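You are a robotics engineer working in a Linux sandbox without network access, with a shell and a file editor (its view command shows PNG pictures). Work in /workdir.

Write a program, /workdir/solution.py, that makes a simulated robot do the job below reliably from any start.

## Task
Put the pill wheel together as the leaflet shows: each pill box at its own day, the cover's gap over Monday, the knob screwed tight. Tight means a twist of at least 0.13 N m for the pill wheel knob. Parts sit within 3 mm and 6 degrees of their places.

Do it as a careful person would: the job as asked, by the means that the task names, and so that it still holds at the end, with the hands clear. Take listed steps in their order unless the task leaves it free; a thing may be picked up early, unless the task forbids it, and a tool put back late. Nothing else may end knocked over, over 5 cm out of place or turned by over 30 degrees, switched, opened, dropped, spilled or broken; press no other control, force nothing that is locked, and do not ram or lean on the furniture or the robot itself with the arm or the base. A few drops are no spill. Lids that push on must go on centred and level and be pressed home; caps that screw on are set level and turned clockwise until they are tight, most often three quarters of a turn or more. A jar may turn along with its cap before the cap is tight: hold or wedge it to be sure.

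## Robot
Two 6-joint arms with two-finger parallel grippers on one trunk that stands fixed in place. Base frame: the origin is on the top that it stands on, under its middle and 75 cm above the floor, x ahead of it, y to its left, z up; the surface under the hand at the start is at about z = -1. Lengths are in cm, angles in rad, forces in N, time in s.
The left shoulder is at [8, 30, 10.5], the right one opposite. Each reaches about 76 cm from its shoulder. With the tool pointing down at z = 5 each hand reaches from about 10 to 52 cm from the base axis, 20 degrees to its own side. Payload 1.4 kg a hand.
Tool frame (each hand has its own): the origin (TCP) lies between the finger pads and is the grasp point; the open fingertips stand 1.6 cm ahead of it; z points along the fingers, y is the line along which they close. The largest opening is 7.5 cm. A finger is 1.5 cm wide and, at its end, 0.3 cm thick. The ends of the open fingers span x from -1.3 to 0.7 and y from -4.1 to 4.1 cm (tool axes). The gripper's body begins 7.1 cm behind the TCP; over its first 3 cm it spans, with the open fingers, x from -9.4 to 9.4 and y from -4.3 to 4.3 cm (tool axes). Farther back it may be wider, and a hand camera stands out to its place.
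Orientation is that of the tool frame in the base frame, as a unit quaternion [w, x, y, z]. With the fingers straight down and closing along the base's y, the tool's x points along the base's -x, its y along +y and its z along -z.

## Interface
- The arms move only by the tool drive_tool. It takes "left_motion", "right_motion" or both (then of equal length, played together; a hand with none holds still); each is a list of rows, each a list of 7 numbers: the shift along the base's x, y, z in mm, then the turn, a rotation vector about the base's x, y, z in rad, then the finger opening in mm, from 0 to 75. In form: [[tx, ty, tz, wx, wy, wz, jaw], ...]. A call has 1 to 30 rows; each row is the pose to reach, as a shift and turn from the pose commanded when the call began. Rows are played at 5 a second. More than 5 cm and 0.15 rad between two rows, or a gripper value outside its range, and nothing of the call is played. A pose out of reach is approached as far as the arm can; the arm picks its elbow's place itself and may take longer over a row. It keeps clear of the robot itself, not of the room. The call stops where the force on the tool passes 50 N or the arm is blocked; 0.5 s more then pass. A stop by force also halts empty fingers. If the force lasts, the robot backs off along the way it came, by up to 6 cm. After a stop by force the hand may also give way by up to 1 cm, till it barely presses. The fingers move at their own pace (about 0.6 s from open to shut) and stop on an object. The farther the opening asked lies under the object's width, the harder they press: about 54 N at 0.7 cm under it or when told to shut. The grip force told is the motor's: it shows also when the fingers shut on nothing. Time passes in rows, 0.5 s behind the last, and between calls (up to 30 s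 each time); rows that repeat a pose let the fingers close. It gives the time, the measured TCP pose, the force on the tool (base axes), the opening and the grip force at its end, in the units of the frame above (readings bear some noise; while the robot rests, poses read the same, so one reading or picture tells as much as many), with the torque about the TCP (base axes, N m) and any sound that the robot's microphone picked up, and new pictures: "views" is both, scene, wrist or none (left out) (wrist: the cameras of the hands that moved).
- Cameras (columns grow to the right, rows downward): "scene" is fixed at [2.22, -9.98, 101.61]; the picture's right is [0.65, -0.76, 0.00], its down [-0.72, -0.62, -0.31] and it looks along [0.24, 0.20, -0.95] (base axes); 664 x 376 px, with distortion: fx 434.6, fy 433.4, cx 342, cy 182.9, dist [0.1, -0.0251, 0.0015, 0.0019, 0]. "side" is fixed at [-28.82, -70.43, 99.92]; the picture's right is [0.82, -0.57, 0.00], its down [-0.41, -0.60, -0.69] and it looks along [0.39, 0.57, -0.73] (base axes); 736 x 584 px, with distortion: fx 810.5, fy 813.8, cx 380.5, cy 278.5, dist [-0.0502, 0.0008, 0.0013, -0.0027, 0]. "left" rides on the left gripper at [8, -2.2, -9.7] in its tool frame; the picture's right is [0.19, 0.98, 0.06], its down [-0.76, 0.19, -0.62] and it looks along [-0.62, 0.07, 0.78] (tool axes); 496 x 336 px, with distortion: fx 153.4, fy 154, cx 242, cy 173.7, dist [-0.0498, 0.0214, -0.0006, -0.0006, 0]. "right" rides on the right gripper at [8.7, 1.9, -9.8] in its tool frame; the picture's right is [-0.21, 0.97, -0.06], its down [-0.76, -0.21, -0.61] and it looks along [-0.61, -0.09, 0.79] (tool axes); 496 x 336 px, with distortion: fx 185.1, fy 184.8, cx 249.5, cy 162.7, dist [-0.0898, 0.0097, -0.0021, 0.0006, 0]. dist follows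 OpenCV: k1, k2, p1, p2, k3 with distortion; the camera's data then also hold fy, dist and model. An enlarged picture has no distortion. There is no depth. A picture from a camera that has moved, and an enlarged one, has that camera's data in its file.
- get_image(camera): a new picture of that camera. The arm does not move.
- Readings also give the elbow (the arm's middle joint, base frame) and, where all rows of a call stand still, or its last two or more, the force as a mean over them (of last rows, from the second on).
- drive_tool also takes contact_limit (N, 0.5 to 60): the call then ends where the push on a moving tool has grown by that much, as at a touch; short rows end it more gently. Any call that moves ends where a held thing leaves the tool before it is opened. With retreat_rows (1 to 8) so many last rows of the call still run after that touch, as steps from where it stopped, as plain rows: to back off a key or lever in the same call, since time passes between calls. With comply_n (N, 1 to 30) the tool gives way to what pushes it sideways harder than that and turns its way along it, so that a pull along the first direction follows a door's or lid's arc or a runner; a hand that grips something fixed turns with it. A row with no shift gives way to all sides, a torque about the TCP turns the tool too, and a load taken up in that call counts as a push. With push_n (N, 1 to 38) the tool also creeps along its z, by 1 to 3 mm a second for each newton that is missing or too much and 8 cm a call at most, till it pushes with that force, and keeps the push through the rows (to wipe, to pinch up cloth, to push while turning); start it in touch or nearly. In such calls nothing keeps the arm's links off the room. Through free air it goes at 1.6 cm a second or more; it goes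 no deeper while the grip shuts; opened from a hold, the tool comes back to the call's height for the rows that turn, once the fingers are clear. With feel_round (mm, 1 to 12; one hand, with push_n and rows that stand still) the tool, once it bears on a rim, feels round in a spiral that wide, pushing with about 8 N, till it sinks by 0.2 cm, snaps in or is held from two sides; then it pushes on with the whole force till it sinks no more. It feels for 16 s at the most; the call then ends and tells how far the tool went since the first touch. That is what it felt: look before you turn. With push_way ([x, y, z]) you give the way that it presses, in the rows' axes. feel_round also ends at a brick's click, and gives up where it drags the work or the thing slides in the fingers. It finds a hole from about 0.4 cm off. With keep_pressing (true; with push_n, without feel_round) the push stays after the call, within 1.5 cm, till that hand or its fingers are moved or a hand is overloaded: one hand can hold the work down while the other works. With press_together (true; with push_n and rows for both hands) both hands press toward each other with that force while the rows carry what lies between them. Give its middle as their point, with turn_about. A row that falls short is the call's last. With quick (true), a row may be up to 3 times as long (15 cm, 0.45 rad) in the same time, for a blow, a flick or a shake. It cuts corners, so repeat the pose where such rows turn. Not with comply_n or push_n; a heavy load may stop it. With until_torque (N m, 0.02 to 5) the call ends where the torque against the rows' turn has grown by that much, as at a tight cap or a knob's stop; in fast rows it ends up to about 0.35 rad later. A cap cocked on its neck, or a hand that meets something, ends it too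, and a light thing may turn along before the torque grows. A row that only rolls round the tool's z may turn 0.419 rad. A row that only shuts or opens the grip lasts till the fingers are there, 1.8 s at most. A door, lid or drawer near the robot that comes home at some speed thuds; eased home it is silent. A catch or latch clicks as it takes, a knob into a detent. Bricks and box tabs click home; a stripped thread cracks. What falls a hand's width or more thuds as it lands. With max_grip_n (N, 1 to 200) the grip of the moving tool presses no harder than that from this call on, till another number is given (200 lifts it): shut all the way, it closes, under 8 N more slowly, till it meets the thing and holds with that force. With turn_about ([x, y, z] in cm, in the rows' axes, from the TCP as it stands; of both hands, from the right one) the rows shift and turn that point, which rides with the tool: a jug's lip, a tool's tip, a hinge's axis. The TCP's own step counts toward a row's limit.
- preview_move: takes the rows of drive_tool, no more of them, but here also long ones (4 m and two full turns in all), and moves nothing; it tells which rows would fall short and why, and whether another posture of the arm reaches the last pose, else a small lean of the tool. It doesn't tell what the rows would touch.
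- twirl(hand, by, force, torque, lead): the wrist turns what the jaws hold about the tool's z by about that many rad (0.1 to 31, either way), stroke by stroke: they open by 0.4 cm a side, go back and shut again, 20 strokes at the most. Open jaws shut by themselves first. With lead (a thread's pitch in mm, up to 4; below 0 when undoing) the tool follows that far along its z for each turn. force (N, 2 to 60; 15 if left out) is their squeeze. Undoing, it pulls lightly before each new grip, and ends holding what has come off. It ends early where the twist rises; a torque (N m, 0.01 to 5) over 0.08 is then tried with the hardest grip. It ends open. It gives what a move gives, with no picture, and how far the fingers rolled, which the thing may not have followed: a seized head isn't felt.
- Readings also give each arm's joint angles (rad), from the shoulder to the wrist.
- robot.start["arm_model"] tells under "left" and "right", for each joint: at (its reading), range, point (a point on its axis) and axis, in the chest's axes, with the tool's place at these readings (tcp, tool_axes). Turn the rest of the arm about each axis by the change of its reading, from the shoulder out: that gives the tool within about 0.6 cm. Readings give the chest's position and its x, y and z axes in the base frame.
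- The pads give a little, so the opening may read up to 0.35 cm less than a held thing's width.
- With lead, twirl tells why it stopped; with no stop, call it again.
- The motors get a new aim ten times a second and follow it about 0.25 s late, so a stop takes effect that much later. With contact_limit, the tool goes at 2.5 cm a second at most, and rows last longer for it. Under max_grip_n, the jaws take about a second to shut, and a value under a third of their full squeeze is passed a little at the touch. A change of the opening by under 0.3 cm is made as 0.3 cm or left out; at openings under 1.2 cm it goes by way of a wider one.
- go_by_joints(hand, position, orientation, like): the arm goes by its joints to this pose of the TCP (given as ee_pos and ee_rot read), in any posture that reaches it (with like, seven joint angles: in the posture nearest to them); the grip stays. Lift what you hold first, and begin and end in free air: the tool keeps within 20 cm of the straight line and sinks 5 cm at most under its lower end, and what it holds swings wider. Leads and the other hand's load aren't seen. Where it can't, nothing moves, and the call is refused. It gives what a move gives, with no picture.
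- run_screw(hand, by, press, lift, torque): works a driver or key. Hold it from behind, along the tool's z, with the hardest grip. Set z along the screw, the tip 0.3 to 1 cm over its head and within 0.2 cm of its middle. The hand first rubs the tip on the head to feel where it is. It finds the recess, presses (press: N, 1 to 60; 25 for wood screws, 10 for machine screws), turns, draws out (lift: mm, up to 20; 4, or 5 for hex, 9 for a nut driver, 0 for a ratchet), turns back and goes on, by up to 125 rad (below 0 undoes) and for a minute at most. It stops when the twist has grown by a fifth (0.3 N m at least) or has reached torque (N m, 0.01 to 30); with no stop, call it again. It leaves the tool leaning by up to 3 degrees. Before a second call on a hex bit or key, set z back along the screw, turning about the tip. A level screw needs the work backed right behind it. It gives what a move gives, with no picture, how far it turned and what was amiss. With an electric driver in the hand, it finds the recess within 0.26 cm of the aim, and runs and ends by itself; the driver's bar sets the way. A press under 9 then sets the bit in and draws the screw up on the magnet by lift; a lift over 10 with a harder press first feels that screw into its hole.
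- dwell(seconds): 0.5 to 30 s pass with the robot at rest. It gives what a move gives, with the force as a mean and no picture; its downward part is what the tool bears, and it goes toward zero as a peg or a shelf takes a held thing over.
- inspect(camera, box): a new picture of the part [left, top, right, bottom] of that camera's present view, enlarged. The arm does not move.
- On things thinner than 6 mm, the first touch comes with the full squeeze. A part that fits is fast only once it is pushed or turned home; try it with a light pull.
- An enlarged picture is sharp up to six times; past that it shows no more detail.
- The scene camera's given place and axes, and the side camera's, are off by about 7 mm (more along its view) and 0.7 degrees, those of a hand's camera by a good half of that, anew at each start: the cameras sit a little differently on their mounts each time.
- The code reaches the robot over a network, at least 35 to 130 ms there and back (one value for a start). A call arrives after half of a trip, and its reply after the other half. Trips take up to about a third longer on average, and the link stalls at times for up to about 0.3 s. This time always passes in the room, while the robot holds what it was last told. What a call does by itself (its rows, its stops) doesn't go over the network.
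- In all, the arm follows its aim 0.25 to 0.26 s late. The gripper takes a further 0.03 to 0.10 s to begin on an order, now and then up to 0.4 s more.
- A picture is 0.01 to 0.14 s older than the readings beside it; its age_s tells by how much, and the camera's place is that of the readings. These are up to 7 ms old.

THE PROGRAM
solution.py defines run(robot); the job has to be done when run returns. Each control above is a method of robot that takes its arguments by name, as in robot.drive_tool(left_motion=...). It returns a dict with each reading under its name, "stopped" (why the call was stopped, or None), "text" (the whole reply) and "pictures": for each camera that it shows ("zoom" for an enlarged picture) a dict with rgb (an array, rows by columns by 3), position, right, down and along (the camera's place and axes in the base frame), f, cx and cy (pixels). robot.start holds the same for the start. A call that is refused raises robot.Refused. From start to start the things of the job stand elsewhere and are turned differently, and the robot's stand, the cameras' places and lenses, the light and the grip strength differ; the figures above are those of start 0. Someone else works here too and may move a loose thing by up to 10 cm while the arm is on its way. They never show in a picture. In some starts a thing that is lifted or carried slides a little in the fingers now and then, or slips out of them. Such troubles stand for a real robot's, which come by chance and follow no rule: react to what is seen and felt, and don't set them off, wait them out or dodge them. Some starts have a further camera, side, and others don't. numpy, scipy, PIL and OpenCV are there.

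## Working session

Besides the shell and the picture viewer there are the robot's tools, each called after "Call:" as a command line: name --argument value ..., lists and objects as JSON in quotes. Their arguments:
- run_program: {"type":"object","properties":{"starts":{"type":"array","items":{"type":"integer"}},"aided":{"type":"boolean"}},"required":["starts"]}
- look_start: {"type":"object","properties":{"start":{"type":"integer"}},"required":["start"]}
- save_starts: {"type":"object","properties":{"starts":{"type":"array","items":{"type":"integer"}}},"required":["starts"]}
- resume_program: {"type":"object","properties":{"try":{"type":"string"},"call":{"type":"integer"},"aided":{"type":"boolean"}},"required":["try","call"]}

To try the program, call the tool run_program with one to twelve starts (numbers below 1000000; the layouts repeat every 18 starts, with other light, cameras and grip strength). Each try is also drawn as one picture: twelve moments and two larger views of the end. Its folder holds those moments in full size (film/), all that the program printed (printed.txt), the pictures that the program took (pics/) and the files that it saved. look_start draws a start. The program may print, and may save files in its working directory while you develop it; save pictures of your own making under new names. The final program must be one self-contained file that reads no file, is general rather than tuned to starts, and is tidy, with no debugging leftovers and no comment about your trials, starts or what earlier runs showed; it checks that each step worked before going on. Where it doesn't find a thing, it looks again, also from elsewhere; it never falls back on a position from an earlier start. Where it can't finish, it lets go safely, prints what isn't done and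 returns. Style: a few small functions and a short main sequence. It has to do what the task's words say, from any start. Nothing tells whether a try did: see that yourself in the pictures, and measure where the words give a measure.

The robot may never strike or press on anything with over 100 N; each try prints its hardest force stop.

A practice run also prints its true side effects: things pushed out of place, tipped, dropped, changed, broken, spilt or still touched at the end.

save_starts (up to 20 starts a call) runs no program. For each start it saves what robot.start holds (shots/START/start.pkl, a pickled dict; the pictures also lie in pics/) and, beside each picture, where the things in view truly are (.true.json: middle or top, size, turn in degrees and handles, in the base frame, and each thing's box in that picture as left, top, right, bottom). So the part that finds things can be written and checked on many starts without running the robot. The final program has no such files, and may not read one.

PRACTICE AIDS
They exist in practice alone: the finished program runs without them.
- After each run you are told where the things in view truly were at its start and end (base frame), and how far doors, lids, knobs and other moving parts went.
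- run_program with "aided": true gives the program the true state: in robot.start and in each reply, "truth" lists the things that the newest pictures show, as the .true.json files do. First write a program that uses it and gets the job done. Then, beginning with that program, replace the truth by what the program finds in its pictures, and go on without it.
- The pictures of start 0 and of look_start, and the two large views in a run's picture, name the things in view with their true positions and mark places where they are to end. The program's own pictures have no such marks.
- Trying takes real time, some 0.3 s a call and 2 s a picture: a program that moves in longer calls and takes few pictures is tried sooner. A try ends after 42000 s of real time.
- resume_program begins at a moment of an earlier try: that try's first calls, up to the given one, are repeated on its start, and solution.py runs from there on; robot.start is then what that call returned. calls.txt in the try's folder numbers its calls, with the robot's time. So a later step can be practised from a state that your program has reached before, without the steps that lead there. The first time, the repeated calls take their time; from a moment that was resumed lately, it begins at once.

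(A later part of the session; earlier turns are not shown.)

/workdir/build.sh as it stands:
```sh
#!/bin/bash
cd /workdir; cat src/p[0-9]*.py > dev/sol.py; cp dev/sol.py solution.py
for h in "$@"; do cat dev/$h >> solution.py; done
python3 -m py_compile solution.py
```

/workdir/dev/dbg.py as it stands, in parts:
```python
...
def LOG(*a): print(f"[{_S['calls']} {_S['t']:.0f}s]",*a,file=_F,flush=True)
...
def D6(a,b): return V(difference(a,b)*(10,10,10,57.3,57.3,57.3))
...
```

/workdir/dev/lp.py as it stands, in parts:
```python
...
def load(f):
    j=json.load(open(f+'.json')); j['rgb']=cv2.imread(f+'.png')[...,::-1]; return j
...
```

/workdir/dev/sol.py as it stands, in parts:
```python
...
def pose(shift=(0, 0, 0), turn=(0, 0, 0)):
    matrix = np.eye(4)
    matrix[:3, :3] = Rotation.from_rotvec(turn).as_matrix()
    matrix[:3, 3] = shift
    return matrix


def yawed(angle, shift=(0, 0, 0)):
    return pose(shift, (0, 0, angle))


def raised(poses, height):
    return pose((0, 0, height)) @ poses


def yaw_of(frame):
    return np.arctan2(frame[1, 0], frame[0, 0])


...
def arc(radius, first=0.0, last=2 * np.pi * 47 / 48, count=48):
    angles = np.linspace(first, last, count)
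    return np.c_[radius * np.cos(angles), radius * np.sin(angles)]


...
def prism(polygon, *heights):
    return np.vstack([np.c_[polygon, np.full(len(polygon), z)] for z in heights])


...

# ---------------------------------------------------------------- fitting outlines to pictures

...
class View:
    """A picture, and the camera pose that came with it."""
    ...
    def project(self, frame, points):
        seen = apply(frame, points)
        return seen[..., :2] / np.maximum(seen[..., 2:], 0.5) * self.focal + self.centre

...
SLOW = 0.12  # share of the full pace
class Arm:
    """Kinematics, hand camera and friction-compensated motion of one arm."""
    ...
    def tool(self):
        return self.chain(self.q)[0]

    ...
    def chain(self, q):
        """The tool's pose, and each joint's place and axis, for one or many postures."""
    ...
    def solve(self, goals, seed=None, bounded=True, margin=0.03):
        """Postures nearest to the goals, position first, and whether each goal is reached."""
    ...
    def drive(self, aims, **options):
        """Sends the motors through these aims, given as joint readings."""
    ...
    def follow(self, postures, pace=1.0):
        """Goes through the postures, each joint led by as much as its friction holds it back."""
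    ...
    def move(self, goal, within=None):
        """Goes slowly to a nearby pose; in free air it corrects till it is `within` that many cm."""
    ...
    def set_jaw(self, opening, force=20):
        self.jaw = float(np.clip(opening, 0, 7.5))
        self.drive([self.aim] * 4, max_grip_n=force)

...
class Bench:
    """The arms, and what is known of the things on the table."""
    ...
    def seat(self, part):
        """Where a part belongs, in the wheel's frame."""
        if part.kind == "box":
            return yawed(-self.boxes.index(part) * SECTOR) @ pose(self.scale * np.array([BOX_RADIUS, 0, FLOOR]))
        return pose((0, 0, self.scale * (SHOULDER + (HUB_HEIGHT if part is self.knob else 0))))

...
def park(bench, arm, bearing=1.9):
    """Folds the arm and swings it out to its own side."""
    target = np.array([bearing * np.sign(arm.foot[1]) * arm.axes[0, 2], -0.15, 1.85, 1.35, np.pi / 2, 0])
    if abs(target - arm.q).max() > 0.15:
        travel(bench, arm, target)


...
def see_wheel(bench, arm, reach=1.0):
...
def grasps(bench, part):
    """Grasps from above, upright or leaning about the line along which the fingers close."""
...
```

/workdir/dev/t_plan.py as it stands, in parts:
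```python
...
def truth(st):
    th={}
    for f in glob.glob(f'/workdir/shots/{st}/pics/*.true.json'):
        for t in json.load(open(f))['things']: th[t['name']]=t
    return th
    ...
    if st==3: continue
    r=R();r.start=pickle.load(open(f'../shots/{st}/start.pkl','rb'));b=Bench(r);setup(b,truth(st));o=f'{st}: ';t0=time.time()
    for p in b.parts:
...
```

```bash
cd /workdir && grep -E 'STROKE|TQ|SET|!!|END|Error' $(ls -d runs/* | tail -1)/log.txt | sed 's/^\[\([0-9]*\) [0-9]*s\] */\1 /' | cut -c1-180
```

```text
664 STROKE 0 z (1.3) wheel turned (0.0) [(7.4, 180.0), (5.2, -173.0), (3.3, -83.0)]
675 TQ 2.84 (0.08, 21) (0.05, 19) (0.1, 13) (0.08, 20) (0.08, 22) (0.1, 16) (0.07, 20) (0.09, 18) (0.09, 19) (0.06, 20) [6.3, 3.2, 1.9]
680 STROKE 1 z (1.3) wheel turned (0.3) [(7.4, 90.0), (5.2, -173.0), (3.3, -83.0)]
691 TQ 2.81 (0.09, 22) (0.08, 23) (0.09, 20) (0.05, 21) (0.11, 18) (0.06, 18) (0.06, 16) (0.06, 18) (0.09, 26) (0.1, 27) [6.8, 2.8, 1.0]
696 STROKE 2 z (0.9) wheel turned (-0.4) [(7.3, 0.0), (5.2, -173.0), (3.3, -83.0)]
707 TQ 2.84 (0.09, 19) (0.07, 21) (0.07, 20) (0.06, 27) (0.08, 27) (0.09, 20) (0.08, 21) (0.05, 17) (0.05, 15) (0.1, 26) [4.5, 1.7, 2.1]
712 STROKE 3 z (1.0) wheel turned (0.1) [(7.3, -90.0), (5.2, -173.0), (3.3, -83.0)]
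723 TQ 2.84 (0.06, 21) (0.08, 22) (0.04, 24) (0.12, 24) (0.07, 21) (0.06, 27) (0.02, 23) (0.11, 26) (0.05, 30) (0.07, 25) [4.4, 2.2, 0.0]
728 STROKE 4 z (0.6) wheel turned (0.1) [(7.3, 180.0), (5.2, -173.0), (3.3, -83.0)]
739 TQ 2.84 (0.04, 20) (0.04, 20) (0.05, 17) (0.1, 15) (0.1, 16) (0.07, 19) (0.07, 22) (0.08, 21) (0.09, 21) (0.08, 25) [5.4, 2.8, 1.5]
746 STROKE 5 z (0.2) wheel turned (-0.4) [(7.2, 90.0), (5.2, -173.0), (3.3, -83.0)]
757 TQ 2.81 (0.07, 21) (0.1, 23) (0.07, 18) (0.12, 32) (0.1, 18) (0.11, 25) (0.07, 16) (0.1, 25) (0.06, 35) (0.06, 32) [5.5, 2.9, 1.3]
762 STROKE 6 z (-0.1) wheel turned (0.4) [(7.2, 0.0), (5.2, -173.0), (3.3, -83.0)]
773 TQ 2.84 (0.06, 28) (0.11, 26) (0.04, 23) (0.05, 32) (0.05, 23) (0.04, 32) (0.1, 26) (0.05, 25) (0.06, 23) (0.05, 18) [7.5, 3.1, 1.2]
779 STROKE 7 z (-0.2) wheel turned (-0.1) [(7.2, -90.0), (5.2, -173.0), (3.3, -83.0)]
790 TQ 2.84 (0.08, 28) (0.1, 26) (0.1, 21) (0.08, 25) (0.06, 22) (0.07, 18) (0.03, 20) (0.07, 26) (0.03, 22) (0.1, 23) [6.1, 3.0, 1.4]
795 STROKE 8 z (-0.8) wheel turned (-0.1) [(7.2, 180.0), (5.2, -173.0), (3.3, -83.0)]
806 TQ 2.84 (0.06, 27) (0.11, 29) (0.08, 21) (0.08, 23) (0.04, 26) (0.09, 21) (0.08, 26) (0.05, 35) (0.07, 26) (0.09, 30) [5.8, 2.4, 1.0]
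813 STROKE 9 z (-1.0) wheel turned (0.1) [(7.1, 90.0), (5.2, -173.0), (3.3, -83.0)]
824 TQ 2.84 (0.09, 27) (0.06, 21) (0.09, 24) (0.05, 27) (0.04, 19) (0.09, 26) (0.05, 27) (0.09, 27) (0.13, 34) (0.19, 32) [6.6, 2.7, -0.1]
829 STROKE 10 z (-1.3) wheel turned (-0.1) [(7.1, 0.0), (5.2, -173.0), (3.3, -83.0)]
831 TQ 2.81 (0.48, 72) [7.3, 3.3, 2.8]
838 STROKE 11 z (-1.3) wheel turned (-2.2) [(7.1, -4.0), (5.2, -175.0), (3.3, -86.0)]
841 END real 1022
```

```bash
cd /workdir; cat > dev/e1.py <<'EOF'
_DATA=[]; _d2=Arm.drive
def _dr2(s,aims,**k):
    try: return _d2(s,aims,**k)
    finally:
        t,p,a=s.chain(s.reading); J=np.c_[np.cross(a,t[:3,3]-p)/100,a]
        _DATA.append((s.aim-s.reading,J@np.r_[s.reply[s.name+'_wrist_force'],s.reply[s.name+'_torque']],s.reply['stopped'])); _pk.dump(_DATA,open('data.pkl','wb'))
Arm.drive=_dr2
def _go(b):
    arm=b.arms[1]; knob=b.knob; seat=b.seat(knob)
    g=next(g for g in grasps(b,knob)); 
    y0=yaw_of(inv(b.wheel)@arm.tool@inv(g.pose)); z=.13
    P=lambda ts,z:np.array([b.wheel@raised(seat,z)@yawed(y0-t)@g.pose for t in ts])
    for k in range(16):
        arm.load=None; arm.set_jaw(g.width+1.2)
        if k: arm.follow(arm.solve(P(np.linspace(np.pi/2,0,13),z),arm.q)[0])
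        arm.move(P([0],z)[0],.2); z-=.03
        arm.set_jaw(0)
        d=arm.drive; last=[]
        def dd(aims): last[:]=aims; d(aims,until_torque=.2)
        arm.drive=dd
        try: arm.follow(arm.solve(P(np.linspace(0,np.pi/2,18),z-.4),arm.q)[0])
        except Setback: LOG('TXT',arm.reply['text']); break
        finally: del arm.drive
        LOG('TQ',k,arm.reply['right_torque'])
    arm.drive([arm.aim]*3); LOG('TQ',arm.reply['right_torque'])
    arm.set_jaw(g.width+1.2); w=b.wheel; see_wheel(b,arm); LOG('STROKE',D6(b.wheel,w))
    arm.move(raised(arm.tool,3)); park(b,arm)
    for s in(1,-1,1,-1): arm.follow([arm.q+.06*s],SLOW)
EOF
./build.sh dbg.py resume.py e1.py
```

```text
(no output)
```

Call:
resume_program --try "019_start9" --call 660 --aided true

```text
start 9: the program ran to its end; ended at 973 s after 29 calls; force stops 0; side effects: none; picture: runs/021_start9/film.png
truly, at the start (base frame, cm): pill wheel base middle [37.5, -11.9, 3.3], turned -83.0 degrees; monday pill box middle [34.3, 0.1, 1.1], turned 172.0 degrees; tuesday pill box middle [33.9, 15.5, 1.1], turned -74.0 degrees; wednesday pill box middle [38.0, -27.6, 1.1], turned 142.0 degrees; thursday pill box middle [26.4, -31.3, 1.1], turned 89.0 degrees; friday pill box middle [39.9, -44.6, 1.1], turned -75.0 degrees; saturday pill box middle [41.9, 5.4, 1.1], turned -10.0 degrees; sunday pill box middle [19.9, -1.7, 1.1], turned 88.0 degrees; pill wheel cover middle [21.4, -47.3, 0.3], turned 54.0 degrees; pill wheel knob middle [27.8, 15.1, 0.5], turned 131.0 degrees; coaster middle [62.5, 27.3, -0.3], turned -71.0 degrees; pill wheel leaflet middle [60.3, -8.6, 12.7], turned -97.0 degrees; medicine box middle [61.7, -55.9, 0.7], turned -102.0 degrees
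truly, at the end (base frame, cm): pill wheel base middle [37.5, -12.1, 3.3], turned -84.0 degrees; monday pill box middle [32.8, -12.6, 2.7], turned -174.0 degrees; tuesday pill box middle [34.2, -8.7, 2.7], turned 135.0 degrees; wednesday pill box middle [38.0, -7.4, 2.7], turned 83.0 degrees; thursday pill box middle [41.4, -9.6, 2.7], turned 33.0 degrees; friday pill box middle [41.9, -13.6, 2.7], turned -19.0 degrees; saturday pill box middle [39.0, -16.5, 2.7], turned -71.0 degrees; sunday pill box middle [34.9, -16.0, 2.7], turned -122.0 degrees; pill wheel cover middle [37.8, -12.0, 5.2], turned -174.0 degrees; pill wheel knob middle [37.5, -12.1, 7.3], turned -163.0 degrees
```

```bash
cd /workdir && R=$(ls -d runs/* | tail -1); grep -vE '^(left|chest)' $R/log.txt | sed 's/^\[\([0-9]*\) [0-9]*s\] */\1 /' | cut -c1-220; python3 - <<EOF
import pickle,numpy as np
D=pickle.load(open('$R/data.pkl','rb')); n=next((i for i,d in enumerate(D) if d[2]),len(D))
L=np.array([d[0] for d in D]);T=np.array([d[1] for d in D]);K=[]
for j in range(6):
    c=np.polyfit(T[:n,j],L[:n,j],1);K.append(c);print(j,'kp',round(1/c[0],1),'off',round(c[1]*1000,1),'res',round(1000*np.std(np.polyval(c,T[:n,j])-L[:n,j]),1))
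K=np.array(K)
for i in range(n-1,len(D)): print(np.round(L[i]*1000),np.round((T[i]*K[:,0]+K[:,1]-L[i])*1000))
EOF
```

```text
664 TQ 0 [-0.1, -0.1, 0.08]
669 TQ 1 [-0.11, 0.21, 0.09]
674 TQ 2 [-0.02, 0.1, 0.05]
679 !! drive_tool stopped in row 17 (right hand): the torque grew by the amount asked; the commanded pose is now the measured one ['stopped in row 17 (right hand): the torque grew by the amount asked; the commanded pose 
679 TXT t: 947.1
right_ee_pos: [37.45, -12.29, 8.08]
right_ee_rot: [-0.015, 0.446, 0.895, 0.0]
right_wrist_force: [-3.9, -1.0, 0.2]
right_torque: [-0.28, 0.39, -0.01]
right_finger_gap: 2.81
right_grasp_force: 19.4
right_joint angles: [0.386, 0.401, 0.0, 1.52, 1.237, 1.55, 1.309]
right_elbow: [17.41, -25.39, 34.8]
right joints allow a turn about the tool's z of: [0.698, -3.491]
stopped in row 17 (right hand): the torque grew by the amount asked; the commanded pose is now the measured one
680 TQ [-0.13, 0.52, -0.05]
682 wheel 0.89 d (0.8 -0.9 -0.3 0.0 -0.3 -0.2)
682 STROKE (0.8 -0.9 -0.3 0.0 -0.3 -0.2)
689 END real 88
0 kp -94.6 off 5.8 res 3.0
1 kp 45.0 off 8.4 res 13.8
2 kp -111.9 off -17.6 res 7.5
3 kp 262.3 off 6.9 res 2.7
4 kp -113.9 off -7.6 res 3.9
5 kp 14.9 off 1.2 res 9.7
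[ 13.  27. -30.  10.  -5.   1.] [ -6. -20.  -1.   3.  -4.  -2.]
[0. 0. 0. 0. 0. 0.] [  2.  19. -31.  12.  -8.  -8.]
[-0. -4.  4.  2. -0. 45.] [  6.  29. -38.  11.  -7. -52.]
[-1. -3.  4.  1. -1. 58.] [ 10.  25. -32.   9.  -9. -65.]
[  6. -35.   6.   1.  -1.  54.] [  1.  72. -37.   8.  -9. -57.]
[-22.  12. -25.  -5. -12.  48.] [ 27.   5.  -6.  15.   5. -44.]
[-7.  9. 15. 13. 14. 66.] [ 15.  -8. -29.  -6. -23. -72.]
[-29. -16. -20. -14. -16.  38.] [ 33.  35.  -4.  21.  10. -33.]
[-11.  13.  12.   9.  13.  63.] [ 18. -12. -27.  -2. -22. -68.]
[-22. -12. -23.  -7. -18.  45.] [ 24.  33.  -1.  14.  13. -34.]
```

```bash
cd /workdir
cd dev; cat > t_cov.py <<'EOF'
from t_plan import *
for st in list(range(39))+[40]:
    s=pickle.load(open(f'../shots/{st}/start.pkl','rb')); v=View(s['pictures']['scene']); th=truth(st); o=[]
    for n,t in th.items():
        if 'pill' in n and 'leaf' not in n:
            px=v.project(inv(v.pose),prism(arc(max(t['size'][:2])/2)+t['centre'][:2],t['centre'][2])); m=min(px.min(),(v.size-px).min())
            if m<8:o.append(f"{n.replace('pill wheel ','')[:4]}{m:.0f}")
    print(st,v.pose[:3,3].round().astype(int),v.size,round(v.focal),round(np.degrees(np.arccos(-v.pose[2,2]))),'S' if 'side' in s['pictures'] else '',len([n for n in th if 'pill' in n]),*o,end=' | ' if st%2==0 else '\n')
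EOF
python3 t_cov.py; cd ..; ls runs/008_start9/pics | head -24 | tr '\n' ' '
```

```text
0 [  2 -10 102] [664 376] 435 18 S 11 | 1 [ 53  26 138] [664 376] 508 11 S 11
2 [ 24  -7 110] [664 376] 514 3 S 11 | 3 [  2 -24 144] [664 376] 498 10 S 0
4 [ 15  23 102] [664 376] 420 18 S 11 | 5 [  2 -22 110] [664 376] 392 16 S 11
6 [ -8  10 146] [664 376] 503 16 S 11 | 7 [  9  -5 106] [664 376] 524 12 S 11
8 [  2   9 109] [664 376] 434 14 S 11 | 9 [ 10   7 107] [664 376] 463 12 S 11
10 [  2   1 109] [664 376] 482 14 S 11 | 11 [ 13 -35 114] [664 376] 453 13 S 11
12 [ -8 -37 135] [664 376] 514 19 S 11 | 13 [ 41 -12 113] [664 376] 406 12 S 11
14 [  6 -20 108] [664 376] 398 14 S 11 | 15 [ 26 -37 112] [664 376] 469 11 S 11
16 [  3  -3 108] [664 376] 382 11 S 11 | 17 [-21 -24 140] [664 376] 503 19 S 11
18 [  2 -11 101] [664 376] 432 19 S 11 | 19 [ 59  47 132] [664 376] 498 20 S 11
20 [ 21 -61 135] [664 376] 476 20 S 11 | 21 [ -6 -26 106] [664 376] 416 17 S 0
22 [ -6 -50 135] [664 376] 493 20 S 11 | 23 [ 54 -41 147] [664 376] 493 11 S 11
24 [ 45  29 115] [664 376] 487 8 S 11 | 25 [  7 -11 105] [664 376] 487 14 S 11
26 [  8  -1 112] [664 376] 474 9 S 11 | 27 [ -4   5 104] [664 376] 503 20 S 11
28 [  5  -9 110] [664 376] 445 9 S 11 | 29 [ 17 -36 114] [664 376] 436 13 S 11
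30 [  0   3 105] [664 376] 373 13 S 11 | 31 [ 49  31 142] [664 376] 493 17 S 11
32 [  4 -21 108] [664 376] 386 15 S 11 | 33 [ 47 -36 113] [664 376] 350 8 S 11
34 [  7  -8 110] [664 376] 433 9 S 11 | 35 [ 32 -31 147] [664 376] 498 10 S 11
36 [  4 -16 101] [664 376] 421 19 S 11 | 37 [  0  45 131] [664 376] 508 20 S 11
38 [ 44  13 106] [664 376] 420 15 S 11 | 40 [ -6 -52 134] [664 376] 504 21 S 11 | 000_left.json 000_left.png 000_right.json 000_right.png 000_scene.json 000_scene.png 000_side.json 000_side.png 005_zoom.json 005_zoom.png 006_zoom.json 006_zoom.png 007_zoom.json 007_zoom.png 008_zoom.json 008_zoom.png 009_zoom.json 009_zoom.png 010_zoom.json 010_zoom.png 014_zoom.json 014_zoom.png 015_zoom.json 015_zoom.png 
```

```bash
cd /workdir/dev && python3 - <<'EOF'
from t_plan import *
import collections
d=collections.defaultdict(list)
for st in list(range(39))+[40]:
    al=[t for f in glob.glob(f'/workdir/shots/{st}/pics/*.true.json') for t in json.load(open(f))['things']]
    P=[t for t in al if 'pill' in t['name'] and 'leaf' not in t['name']]
    for t in al:
        if 'pill' not in t['name']: d[t['name']].append([*t['size'],min(norm(np.subtract(t['centre'][:2],p['centre'][:2]))-max(p['size'][:2])/2 for p in P)])
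    if any(p['tilt']>3 for p in P): print(st,[(p['name'],p['tilt']) for p in P if p['tilt']>3])
for k,v in d.items(): print(k,np.min(v,0).round(1),np.max(v,0).round(1))
EOF
cat > e1.py <<'EOF'
def run(robot):
    b=Bench(robot)
    for a in b.arms: park(b,a)
    for box in([0,0,664,376],[0,0,340,192],[324,0,664,192],[0,184,340,376],[324,184,664,376]): robot.inspect(camera='scene',box=box)
EOF
cd ..; ./build.sh e1.py
```

```text
medicine box [ 8.8  4.2  2.2 17.3] [10.2  5.5  2.6 40.9]
coaster [ 8.8  8.8  0.5 20.3] [ 9.8  9.8  0.5 35.5]
```

Call:
run_program --starts '[6,12,17,19,20,22,23,26,29,31,33,34]'

```text
start 6: the program ran to its end; ended at 11 s after 7 calls; force stops 0; side effects: none; picture: runs/022_start6/film.png
truly, at the start (base frame, cm): pill wheel base middle [34.4, 25.5, 3.8], turned 9.0 degrees; monday pill box middle [44.8, 42.8, 1.5], turned 32.0 degrees; tuesday pill box middle [25.8, 52.0, 1.5], turned -171.0 degrees; wednesday pill box middle [34.6, -8.7, 1.5], turned 91.0 degrees; thursday pill box middle [36.0, 68.7, 1.5], turned -69.0 degrees; friday pill box middle [48.0, 16.1, 1.5], turned 130.0 degrees; saturday pill box middle [34.5, 2.1, 1.5], turned -20.0 degrees; sunday pill box middle [25.8, 41.4, 1.5], turned -154.0 degrees; pill wheel cover middle [16.0, 0.4, 0.7], turned -2.0 degrees; pill wheel knob middle [52.6, 54.1, 0.9], turned -94.0 degrees; medicine box middle [67.6, -24.1, 1.1], turned -127.0 degrees; pill wheel leaflet middle [66.7, 13.3, 13.5], turned -91.0 degrees; medicine box middle [67.2, -37.7, 1.2], turned -109.0 degrees
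truly, at the end (base frame, cm): pill wheel base middle [34.4, 25.5, 3.8], turned 9.0 degrees; monday pill box middle [44.8, 42.8, 1.5], turned 32.0 degrees; tuesday pill box middle [25.8, 52.0, 1.5], turned -171.0 degrees; wednesday pill box middle [34.6, -8.7, 1.5], turned 91.0 degrees; thursday pill box middle [36.0, 68.7, 1.5], turned -69.0 degrees; friday pill box middle [48.0, 16.1, 1.5], turned 130.0 degrees; saturday pill box middle [34.5, 2.1, 1.5], turned -20.0 degrees; sunday pill box middle [25.8, 41.4, 1.5], turned -154.0 degrees; pill wheel cover middle [16.0, 0.4, 0.7], turned -2.0 degrees; pill wheel knob middle [52.6, 54.1, 0.9], turned -94.0 degrees

start 12: the program ran to its end; ended at 11 s after 7 calls; force stops 0; side effects: none; picture: runs/022_start12/film.png
truly, at the start (base frame, cm): pill wheel base middle [34.5, -0.1, 3.0], turned -160.0 degrees; monday pill box middle [17.9, 16.8, 0.7], turned -169.0 degrees; tuesday pill box middle [37.8, 13.7, 0.7], turned 82.0 degrees; wednesday pill box middle [46.3, 23.1, 0.7], turned 81.0 degrees; thursday pill box middle [28.1, 16.5, 0.7], turned 148.0 degrees; friday pill box middle [45.0, -32.3, 0.7], turned 110.0 degrees; saturday pill box middle [21.5, 34.5, 0.7], turned 16.0 degrees; sunday pill box middle [17.4, -19.7, 0.7], turned 42.0 degrees; pill wheel cover middle [26.5, -36.5, -0.1], turned 61.0 degrees; pill wheel knob middle [25.4, -18.4, 0.2], turned 128.0 degrees; pill wheel leaflet middle [58.3, -5.4, 13.4], turned -83.0 degrees; medicine box middle [67.4, -37.1, 0.3], turned -135.0 degrees; coaster middle [61.1, 54.1, -0.6], turned -12.0 degrees; medicine box middle [72.1, -52.4, 0.4], turned -145.0 degrees
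truly, at the end (base frame, cm): pill wheel base middle [34.5, -0.1, 3.0], turned -160.0 degrees; monday pill box middle [17.9, 16.8, 0.7], turned -169.0 degrees; tuesday pill box middle [37.8, 13.7, 0.7], turned 82.0 degrees; wednesday pill box middle [46.3, 23.1, 0.7], turned 81.0 degrees; thursday pill box middle [28.1, 16.5, 0.7], turned 148.0 degrees; friday pill box middle [45.0, -32.3, 0.7], turned 110.0 degrees; saturday pill box middle [21.5, 34.5, 0.7], turned 16.0 degrees; sunday pill box middle [17.4, -19.7, 0.7], turned 42.0 degrees; pill wheel cover middle [26.5, -36.5, -0.1], turned 61.0 degrees; pill wheel knob middle [25.4, -18.4, 0.2], turned 128.0 degrees

start 17: the program ran to its end; ended at 11 s after 7 calls; force stops 0; side effects: none; picture: runs/022_start17/film.png
truly, at the start (base frame, cm): pill wheel base middle [35.4, -19.0, 3.5], turned -110.0 degrees; monday pill box middle [36.6, -43.5, 1.1], turned -98.0 degrees; tuesday pill box middle [36.1, 2.8, 1.1], turned -160.0 degrees; wednesday pill box middle [39.5, 15.1, 1.1], turned 57.0 degrees; thursday pill box middle [19.3, -36.6, 1.1], turned 10.0 degrees; friday pill box middle [32.5, -33.3, 1.1], turned 119.0 degrees; saturday pill box middle [24.3, 14.9, 1.1], turned 50.0 degrees; sunday pill box middle [23.0, 25.0, 1.1], turned -55.0 degrees; pill wheel cover middle [18.4, -52.0, 0.3], turned 64.0 degrees; pill wheel knob middle [19.4, -0.7, 0.5], turned -179.0 degrees; pill wheel leaflet middle [59.4, -23.6, 13.3], turned -97.0 degrees; coaster middle [64.4, 25.0, -0.4], turned -76.0 degrees; medicine box middle [54.8, -58.0, 0.7], turned -74.0 degrees
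truly, at the end (base frame, cm): pill wheel base middle [35.4, -19.0, 3.5], turned -110.0 degrees; monday pill box middle [36.6, -43.5, 1.1], turned -98.0 degrees; tuesday pill box middle [36.1, 2.8, 1.1], turned -160.0 degrees; wednesday pill box middle [39.5, 15.1, 1.1], turned 57.0 degrees; thursday pill box middle [19.3, -36.6, 1.1], turned 10.0 degrees; friday pill box middle [32.5, -33.3, 1.1], turned 119.0 degrees; saturday pill box middle [24.3, 14.9, 1.1], turned 50.0 degrees; sunday pill box middle [23.0, 25.0, 1.1], turned -55.0 degrees; pill wheel cover middle [18.4, -52.0, 0.3], turned 64.0 degrees; pill wheel knob middle [19.4, -0.7, 0.5], turned -179.0 degrees

start 19: the program ran to its end; ended at 11 s after 7 calls; force stops 0; side effects: none; picture: runs/022_start19/film.png
truly, at the start (base frame, cm): pill wheel base middle [41.2, 19.2, 2.9], turned -66.0 degrees; monday pill box middle [43.4, 38.0, 0.6], turned 2.0 degrees; tuesday pill box middle [37.7, 3.9, 0.6], turned 167.0 degrees; wednesday pill box middle [20.5, 3.1, 0.6], turned -153.0 degrees; thursday pill box middle [49.4, 34.2, 0.6], turned -98.0 degrees; friday pill box middle [20.3, 39.0, 0.6], turned -125.0 degrees; saturday pill box middle [38.7, -13.7, 0.6], turned -79.0 degrees; sunday pill box middle [35.6, 37.8, 0.6], turned 89.0 degrees; pill wheel cover middle [24.5, -18.2, -0.2], turned 42.0 degrees; pill wheel knob middle [32.1, 43.3, 0.1], turned -21.0 degrees; medicine box middle [62.5, -21.7, 0.2], turned -78.0 degrees; pill wheel leaflet middle [65.8, 15.5, 13.0], turned -94.0 degrees; medicine box middle [68.6, -44.3, 0.2], turned -140.0 degrees; coaster middle [62.9, 62.9, -0.7], turned -62.0 degrees
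truly, at the end (base frame, cm): pill wheel base middle [41.2, 19.2, 2.9], turned -66.0 degrees; monday pill box middle [43.4, 38.0, 0.6], turned 2.0 degrees; tuesday pill box middle [37.7, 3.9, 0.6], turned 167.0 degrees; wednesday pill box middle [20.5, 3.1, 0.6], turned -153.0 degrees; thursday pill box middle [49.4, 34.2, 0.6], turned -98.0 degrees; friday pill box middle [20.3, 39.0, 0.6], turned -125.0 degrees; saturday pill box middle [38.7, -13.7, 0.6], turned -79.0 degrees; sunday pill box middle [35.6, 37.8, 0.6], turned 89.0 degrees; pill wheel cover middle [24.5, -18.2, -0.2], turned 42.0 degrees; pill wheel knob middle [32.1, 43.3, 0.1], turned -21.0 degrees

start 20: the program ran to its end; ended at 11 s after 7 calls; force stops 0; side effects: none; picture: runs/022_start20/film.png
truly, at the start (base frame, cm): pill wheel base middle [35.7, -12.1, 3.4], turned -79.0 degrees; monday pill box middle [40.1, 26.0, 1.1], turned 50.0 degrees; tuesday pill box middle [44.2, -33.5, 1.1], turned 83.0 degrees; wednesday pill box middle [37.8, 5.0, 1.1], turned -178.0 degrees; thursday pill box middle [32.8, -28.9, 1.1], turned 132.0 degrees; friday pill box middle [20.7, 14.7, 1.1], turned -138.0 degrees; saturday pill box middle [43.5, 14.3, 1.1], turned 170.0 degrees; sunday pill box middle [22.3, -30.2, 1.1], turned -161.0 degrees; pill wheel cover middle [21.7, -42.8, 0.3], turned 26.0 degrees; pill wheel knob middle [17.0, -0.7, 0.6], turned -145.0 degrees; pill wheel leaflet middle [62.0, -21.1, 13.2], turned -88.0 degrees; coaster middle [66.6, 33.9, -0.2], turned 150.0 degrees; medicine box middle [67.2, -53.7, 0.6], turned -81.0 degrees
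truly, at the end (base frame, cm): pill wheel base middle [35.7, -12.1, 3.4], turned -79.0 degrees; monday pill box middle [40.1, 26.0, 1.1], turned 50.0 degrees; tuesday pill box middle [44.2, -33.5, 1.1], turned 83.0 degrees; wednesday pill box middle [37.8, 5.0, 1.1], turned -178.0 degrees; thursday pill box middle [32.8, -28.9, 1.1], turned 132.0 degrees; friday pill box middle [20.7, 14.7, 1.1], turned -138.0 degrees; saturday pill box middle [43.5, 14.3, 1.1], turned 170.0 degrees; sunday pill box middle [22.3, -30.2, 1.1], turned -161.0 degrees; pill wheel cover middle [21.7, -42.8, 0.3], turned 26.0 degrees; pill wheel knob middle [17.0, -0.7, 0.6], turned -145.0 degrees

start 22: the program ran to its end; ended at 11 s after 7 calls; force stops 0; side effects: none; picture: runs/022_start22/film.png
truly, at the start (base frame, cm): pill wheel base middle [34.5, -10.3, 3.4], turned -111.0 degrees; monday pill box middle [23.8, -27.0, 1.1], turned 9.0 degrees; tuesday pill box middle [36.5, -29.5, 1.1], turned -41.0 degrees; wednesday pill box middle [26.6, 8.7, 1.1], turned 88.0 degrees; thursday pill box middle [12.7, 19.8, 1.1], turned -147.0 degrees; friday pill box middle [41.8, -38.8, 1.1], turned 90.0 degrees; saturday pill box middle [36.2, 6.7, 1.1], turned -2.0 degrees; sunday pill box middle [27.7, 17.3, 1.1], turned 129.0 degrees; pill wheel cover middle [22.3, -43.5, 0.3], turned 55.0 degrees; pill wheel knob middle [37.7, 14.6, 0.5], turned 167.0 degrees; pill wheel leaflet middle [62.0, -20.6, 13.0], turned -91.0 degrees; coaster middle [63.7, 32.9, -0.3], turned -98.0 degrees; medicine box middle [67.4, -54.1, 0.6], turned -48.0 degrees; medicine box middle [58.6, -66.3, 0.6], turned -137.0 degrees
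truly, at the end (base frame, cm): pill wheel base middle [34.5, -10.3, 3.4], turned -111.0 degrees; monday pill box middle [23.8, -27.0, 1.1], turned 9.0 degrees; tuesday pill box middle [43.7, -31.5, 1.1], turned -41.0 degrees; wednesday pill box middle [26.6, 8.7, 1.1], turned 88.0 degrees; thursday pill box middle [12.7, 19.8, 1.1], turned -147.0 degrees; friday pill box middle [41.8, -38.8, 1.1], turned 90.0 degrees; saturday pill box middle [36.2, 6.7, 1.1], turned -2.0 degrees; sunday pill box middle [27.7, 17.3, 1.1], turned 129.0 degrees; pill wheel cover middle [22.3, -43.5, 0.3], turned 55.0 degrees; pill wheel knob middle [37.7, 14.6, 0.5], turned 167.0 degrees

start 23: the program ran to its end; ended at 11 s after 7 calls; force stops 0; side effects: none; picture: runs/022_start23/film.png
truly, at the start (base frame, cm): pill wheel base middle [36.9, -20.7, 4.2], turned 142.0 degrees; monday pill box middle [18.0, 14.6, 1.7], turned -16.0 degrees; tuesday pill box middle [12.1, -13.8, 1.7], turned 42.0 degrees; wednesday pill box middle [25.6, -2.8, 1.7], turned -137.0 degrees; thursday pill box middle [55.1, -21.2, 1.7], turned -21.0 degrees; friday pill box middle [12.2, 1.7, 1.7], turned -42.0 degrees; saturday pill box middle [23.5, -11.0, 1.7], turned 174.0 degrees; sunday pill box middle [33.9, -42.5, 1.7], turned 47.0 degrees; pill wheel cover middle [41.5, -58.3, 0.8], turned 87.0 degrees; pill wheel knob middle [48.3, -32.1, 1.1], turned -114.0 degrees; coaster middle [35.1, 30.6, 0.1], turned 5.0 degrees; pill wheel leaflet middle [65.9, -11.8, 12.2], turned -50.0 degrees; medicine box middle [82.1, -36.6, 1.0], turned -23.0 degrees
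truly, at the end (base frame, cm): pill wheel base middle [38.0, -11.2, 4.2], turned 143.0 degrees; monday pill box middle [18.0, 14.6, 1.7], turned -16.0 degrees; tuesday pill box middle [12.1, -13.8, 1.7], turned 42.0 degrees; wednesday pill box middle [25.6, -2.8, 1.7], turned -137.0 degrees; thursday pill box middle [55.1, -21.2, 1.7], turned -21.0 degrees; friday pill box middle [12.2, 1.7, 1.7], turned -42.0 degrees; saturday pill box middle [23.5, -11.0, 1.7], turned 174.0 degrees; sunday pill box middle [33.9, -42.5, 1.7], turned 47.0 degrees; pill wheel cover middle [41.5, -58.3, 0.8], turned 87.0 degrees; pill wheel knob middle [48.3, -32.1, 1.1], turned -114.0 degrees; coaster middle [35.1, 30.6, 0.1], turned 5.0 degrees

start 26: the program ran to its end; ended at 11 s after 7 calls; force stops 0; side effects: none; picture: runs/022_start26/film.png
truly, at the start (base frame, cm): pill wheel base middle [30.9, -11.6, 3.6], turned -170.0 degrees; monday pill box middle [9.0, 9.9, 1.4], turned 9.0 degrees; tuesday pill box middle [38.8, 28.6, 1.4], turned -141.0 degrees; wednesday pill box middle [16.5, -26.2, 1.4], turned 166.0 degrees; thursday pill box middle [24.0, -28.5, 1.4], turned 138.0 degrees; friday pill box middle [41.1, -36.3, 1.4], turned 117.0 degrees; saturday pill box middle [29.1, 3.4, 1.4], turned -179.0 degrees; sunday pill box middle [25.2, 14.0, 1.4], turned -145.0 degrees; pill wheel cover middle [13.7, -46.8, 0.6], turned 43.0 degrees; pill wheel knob middle [17.6, 6.2, 0.8], turned 130.0 degrees; pill wheel leaflet middle [55.8, -13.5, 12.7], turned -95.0 degrees; coaster middle [59.6, 41.3, 0.0], turned -35.0 degrees; medicine box middle [62.0, -51.3, 1.1], turned -55.0 degrees; medicine box middle [60.1, -67.5, 1.0], turned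 -62.0 degrees
truly, at the end (base frame, cm): pill wheel base middle [30.9, -11.6, 3.6], turned -170.0 degrees; monday pill box middle [9.0, 9.9, 1.4], turned 9.0 degrees; tuesday pill box middle [38.8, 28.6, 1.4], turned -141.0 degrees; wednesday pill box middle [16.5, -26.2, 1.4], turned 166.0 degrees; thursday pill box middle [24.0, -28.5, 1.4], turned 138.0 degrees; friday pill box middle [41.1, -36.3, 1.4], turned 117.0 degrees; saturday pill box middle [29.1, 3.4, 1.4], turned -179.0 degrees; sunday pill box middle [25.2, 14.0, 1.4], turned -145.0 degrees; pill wheel cover middle [13.7, -46.8, 0.6], turned 43.0 degrees; pill wheel knob middle [17.6, 6.2, 0.8], turned 130.0 degrees

start 29: the program ran to its end; ended at 11 s after 7 calls; force stops 0; side effects: none; picture: runs/022_start29/film.png
truly, at the start (base frame, cm): pill wheel base middle [39.5, -14.0, 3.8], turned -21.0 degrees; monday pill box middle [31.6, 7.3, 1.6], turned -7.0 degrees; tuesday pill box middle [19.4, -15.5, 1.6], turned 13.0 degrees; wednesday pill box middle [63.5, -31.3, 1.6], turned -178.0 degrees; thursday pill box middle [13.6, 0.1, 1.6], turned 94.0 degrees; friday pill box middle [5.7, 12.6, 1.6], turned -56.0 degrees; saturday pill box middle [30.4, -2.6, 1.6], turned -146.0 degrees; sunday pill box middle [27.6, -36.2, 1.6], turned 92.0 degrees; pill wheel cover middle [41.0, -55.7, 0.8], turned 88.0 degrees; pill wheel knob middle [47.9, -37.6, 1.0], turned 153.0 degrees; coaster middle [34.7, 31.0, 0.2], turned -64.0 degrees; pill wheel leaflet middle [62.5, -1.8, 14.0], turned -50.0 degrees
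truly, at the end (base frame, cm): pill wheel base middle [39.5, -14.0, 3.8], turned -21.0 degrees; monday pill box middle [31.6, 7.3, 1.6], turned -7.0 degrees; tuesday pill box middle [19.4, -15.5, 1.6], turned 13.0 degrees; wednesday pill box middle [63.5, -31.3, 1.6], turned -178.0 degrees; thursday pill box middle [13.6, 0.1, 1.6], turned 94.0 degrees; friday pill box middle [5.7, 12.6, 1.6], turned -56.0 degrees; saturday pill box middle [30.4, -2.6, 1.6], turned -146.0 degrees; sunday pill box middle [27.6, -36.2, 1.6], turned 92.0 degrees; pill wheel cover middle [41.0, -55.7, 0.8], turned 88.0 degrees; pill wheel knob middle [47.9, -37.6, 1.0], turned 153.0 degrees; coaster middle [34.7, 31.0, 0.2], turned -64.0 degrees

start 31: the program ran to its end; ended at 11 s after 7 calls; force stops 0; side effects: none; picture: runs/022_start31/film.png
truly, at the start (base frame, cm): pill wheel base middle [31.0, -8.1, 3.3], turned -84.0 degrees; monday pill box middle [37.3, 23.6, 0.9], turned 141.0 degrees; tuesday pill box middle [46.7, -32.7, 0.9], turned -70.0 degrees; wednesday pill box middle [33.5, 13.6, 0.9], turned 144.0 degrees; thursday pill box middle [26.3, -28.4, 0.9], turned -15.0 degrees; friday pill box middle [28.9, 21.8, 0.9], turned -175.0 degrees; saturday pill box middle [31.6, 38.9, 0.9], turned 85.0 degrees; sunday pill box middle [15.5, -0.5, 0.9], turned -138.0 degrees; pill wheel cover middle [27.5, -43.3, 0.0], turned 56.0 degrees; pill wheel knob middle [35.0, -21.5, 0.3], turned 167.0 degrees; coaster middle [58.8, 36.3, -0.6], turned -119.0 degrees; medicine box middle [63.0, -45.2, 0.4], turned -100.0 degrees; pill wheel leaflet middle [55.7, 2.4, 13.2], turned -93.0 degrees; medicine box middle [64.3, -62.1, 0.4], turned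 -108.0 degrees
truly, at the end (base frame, cm): pill wheel base middle [31.0, -8.1, 3.3], turned -84.0 degrees; monday pill box middle [37.3, 23.6, 0.9], turned 141.0 degrees; tuesday pill box middle [46.7, -32.7, 0.9], turned -70.0 degrees; wednesday pill box middle [33.5, 13.6, 0.9], turned 144.0 degrees; thursday pill box middle [26.3, -28.4, 0.9], turned -15.0 degrees; friday pill box middle [28.9, 21.8, 0.9], turned -175.0 degrees; saturday pill box middle [31.6, 38.9, 0.9], turned 85.0 degrees; sunday pill box middle [15.5, -0.5, 0.9], turned -138.0 degrees; pill wheel cover middle [27.5, -43.3, 0.0], turned 56.0 degrees; pill wheel knob middle [35.0, -21.5, 0.3], turned 167.0 degrees

start 33: the program ran to its end; ended at 11 s after 7 calls; force stops 0; side effects: none; picture: runs/022_start33/film.png
truly, at the start (base frame, cm): pill wheel base middle [32.5, -19.7, 3.2], turned -140.0 degrees; monday pill box middle [10.0, -8.3, 0.8], turned -55.0 degrees; tuesday pill box middle [69.6, -32.0, 0.8], turned -40.0 degrees; wednesday pill box middle [16.4, 4.9, 0.8], turned -176.0 degrees; thursday pill box middle [26.3, 9.1, 0.8], turned -146.0 degrees; friday pill box middle [38.6, 3.2, 0.8], turned 5.0 degrees; saturday pill box middle [27.3, -0.8, 0.8], turned 40.0 degrees; sunday pill box middle [52.5, -18.4, 0.8], turned 66.0 degrees; pill wheel cover middle [52.7, -53.8, 0.0], turned 81.0 degrees; pill wheel knob middle [46.8, -34.0, 0.2], turned 119.0 degrees; coaster middle [25.4, 43.3, -0.6], turned 21.0 degrees; pill wheel leaflet middle [64.2, 2.5, 13.3], turned -46.0 degrees
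truly, at the end (base frame, cm): pill wheel base middle [32.5, -19.7, 3.2], turned -140.0 degrees; monday pill box middle [10.0, -8.3, 0.8], turned -55.0 degrees; tuesday pill box middle [69.6, -32.0, 0.8], turned -40.0 degrees; wednesday pill box middle [16.4, 4.9, 0.8], turned -176.0 degrees; thursday pill box middle [26.3, 9.1, 0.8], turned -146.0 degrees; friday pill box middle [38.6, 3.2, 0.8], turned 5.0 degrees; saturday pill box middle [27.3, -0.8, 0.8], turned 40.0 degrees; sunday pill box middle [52.5, -18.4, 0.8], turned 66.0 degrees; pill wheel cover middle [52.7, -53.8, 0.0], turned 81.0 degrees; pill wheel knob middle [46.8, -34.0, 0.2], turned 119.0 degrees; coaster middle [25.4, 43.3, -0.6], turned 21.0 degrees

start 34: the program ran to its end; ended at 11 s after 7 calls; force stops 0; side effects: none; picture: runs/022_start34/film.png
truly, at the start (base frame, cm): pill wheel base middle [37.9, -10.8, 3.3], turned -17.0 degrees; monday pill box middle [43.7, 10.0, 0.8], turned 175.0 degrees; tuesday pill box middle [24.1, 13.8, 0.8], turned -170.0 degrees; wednesday pill box middle [32.8, 17.2, 0.8], turned 69.0 degrees; thursday pill box middle [22.5, -18.7, 0.8], turned -148.0 degrees; friday pill box middle [22.4, 32.0, 0.8], turned 17.0 degrees; saturday pill box middle [17.8, 13.7, 0.8], turned 17.0 degrees; sunday pill box middle [42.8, -35.1, 0.8], turned -88.0 degrees; pill wheel cover middle [22.0, -42.8, -0.1], turned 14.0 degrees; pill wheel knob middle [34.4, -23.9, 0.2], turned -35.0 degrees; medicine box middle [60.9, -44.3, 0.2], turned -35.0 degrees; pill wheel leaflet middle [63.1, -9.6, 12.3], turned -92.0 degrees; coaster middle [65.0, 42.1, -0.7], turned -35.0 degrees; medicine box middle [62.4, -62.3, 0.2], turned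 -110.0 degrees
truly, at the end (base frame, cm): pill wheel base middle [37.9, -10.8, 3.3], turned -17.0 degrees; monday pill box middle [43.7, 10.0, 0.8], turned 175.0 degrees; tuesday pill box middle [24.1, 13.8, 0.8], turned -170.0 degrees; wednesday pill box middle [32.8, 17.2, 0.8], turned 69.0 degrees; thursday pill box middle [22.5, -18.7, 0.8], turned -148.0 degrees; friday pill box middle [22.4, 32.0, 0.8], turned 17.0 degrees; saturday pill box middle [17.8, 13.7, 0.8], turned 17.0 degrees; sunday pill box middle [42.8, -35.1, 0.8], turned -88.0 degrees; pill wheel cover middle [22.0, -42.8, -0.1], turned 14.0 degrees; pill wheel knob middle [34.4, -23.9, 0.2], turned -35.0 degrees
```

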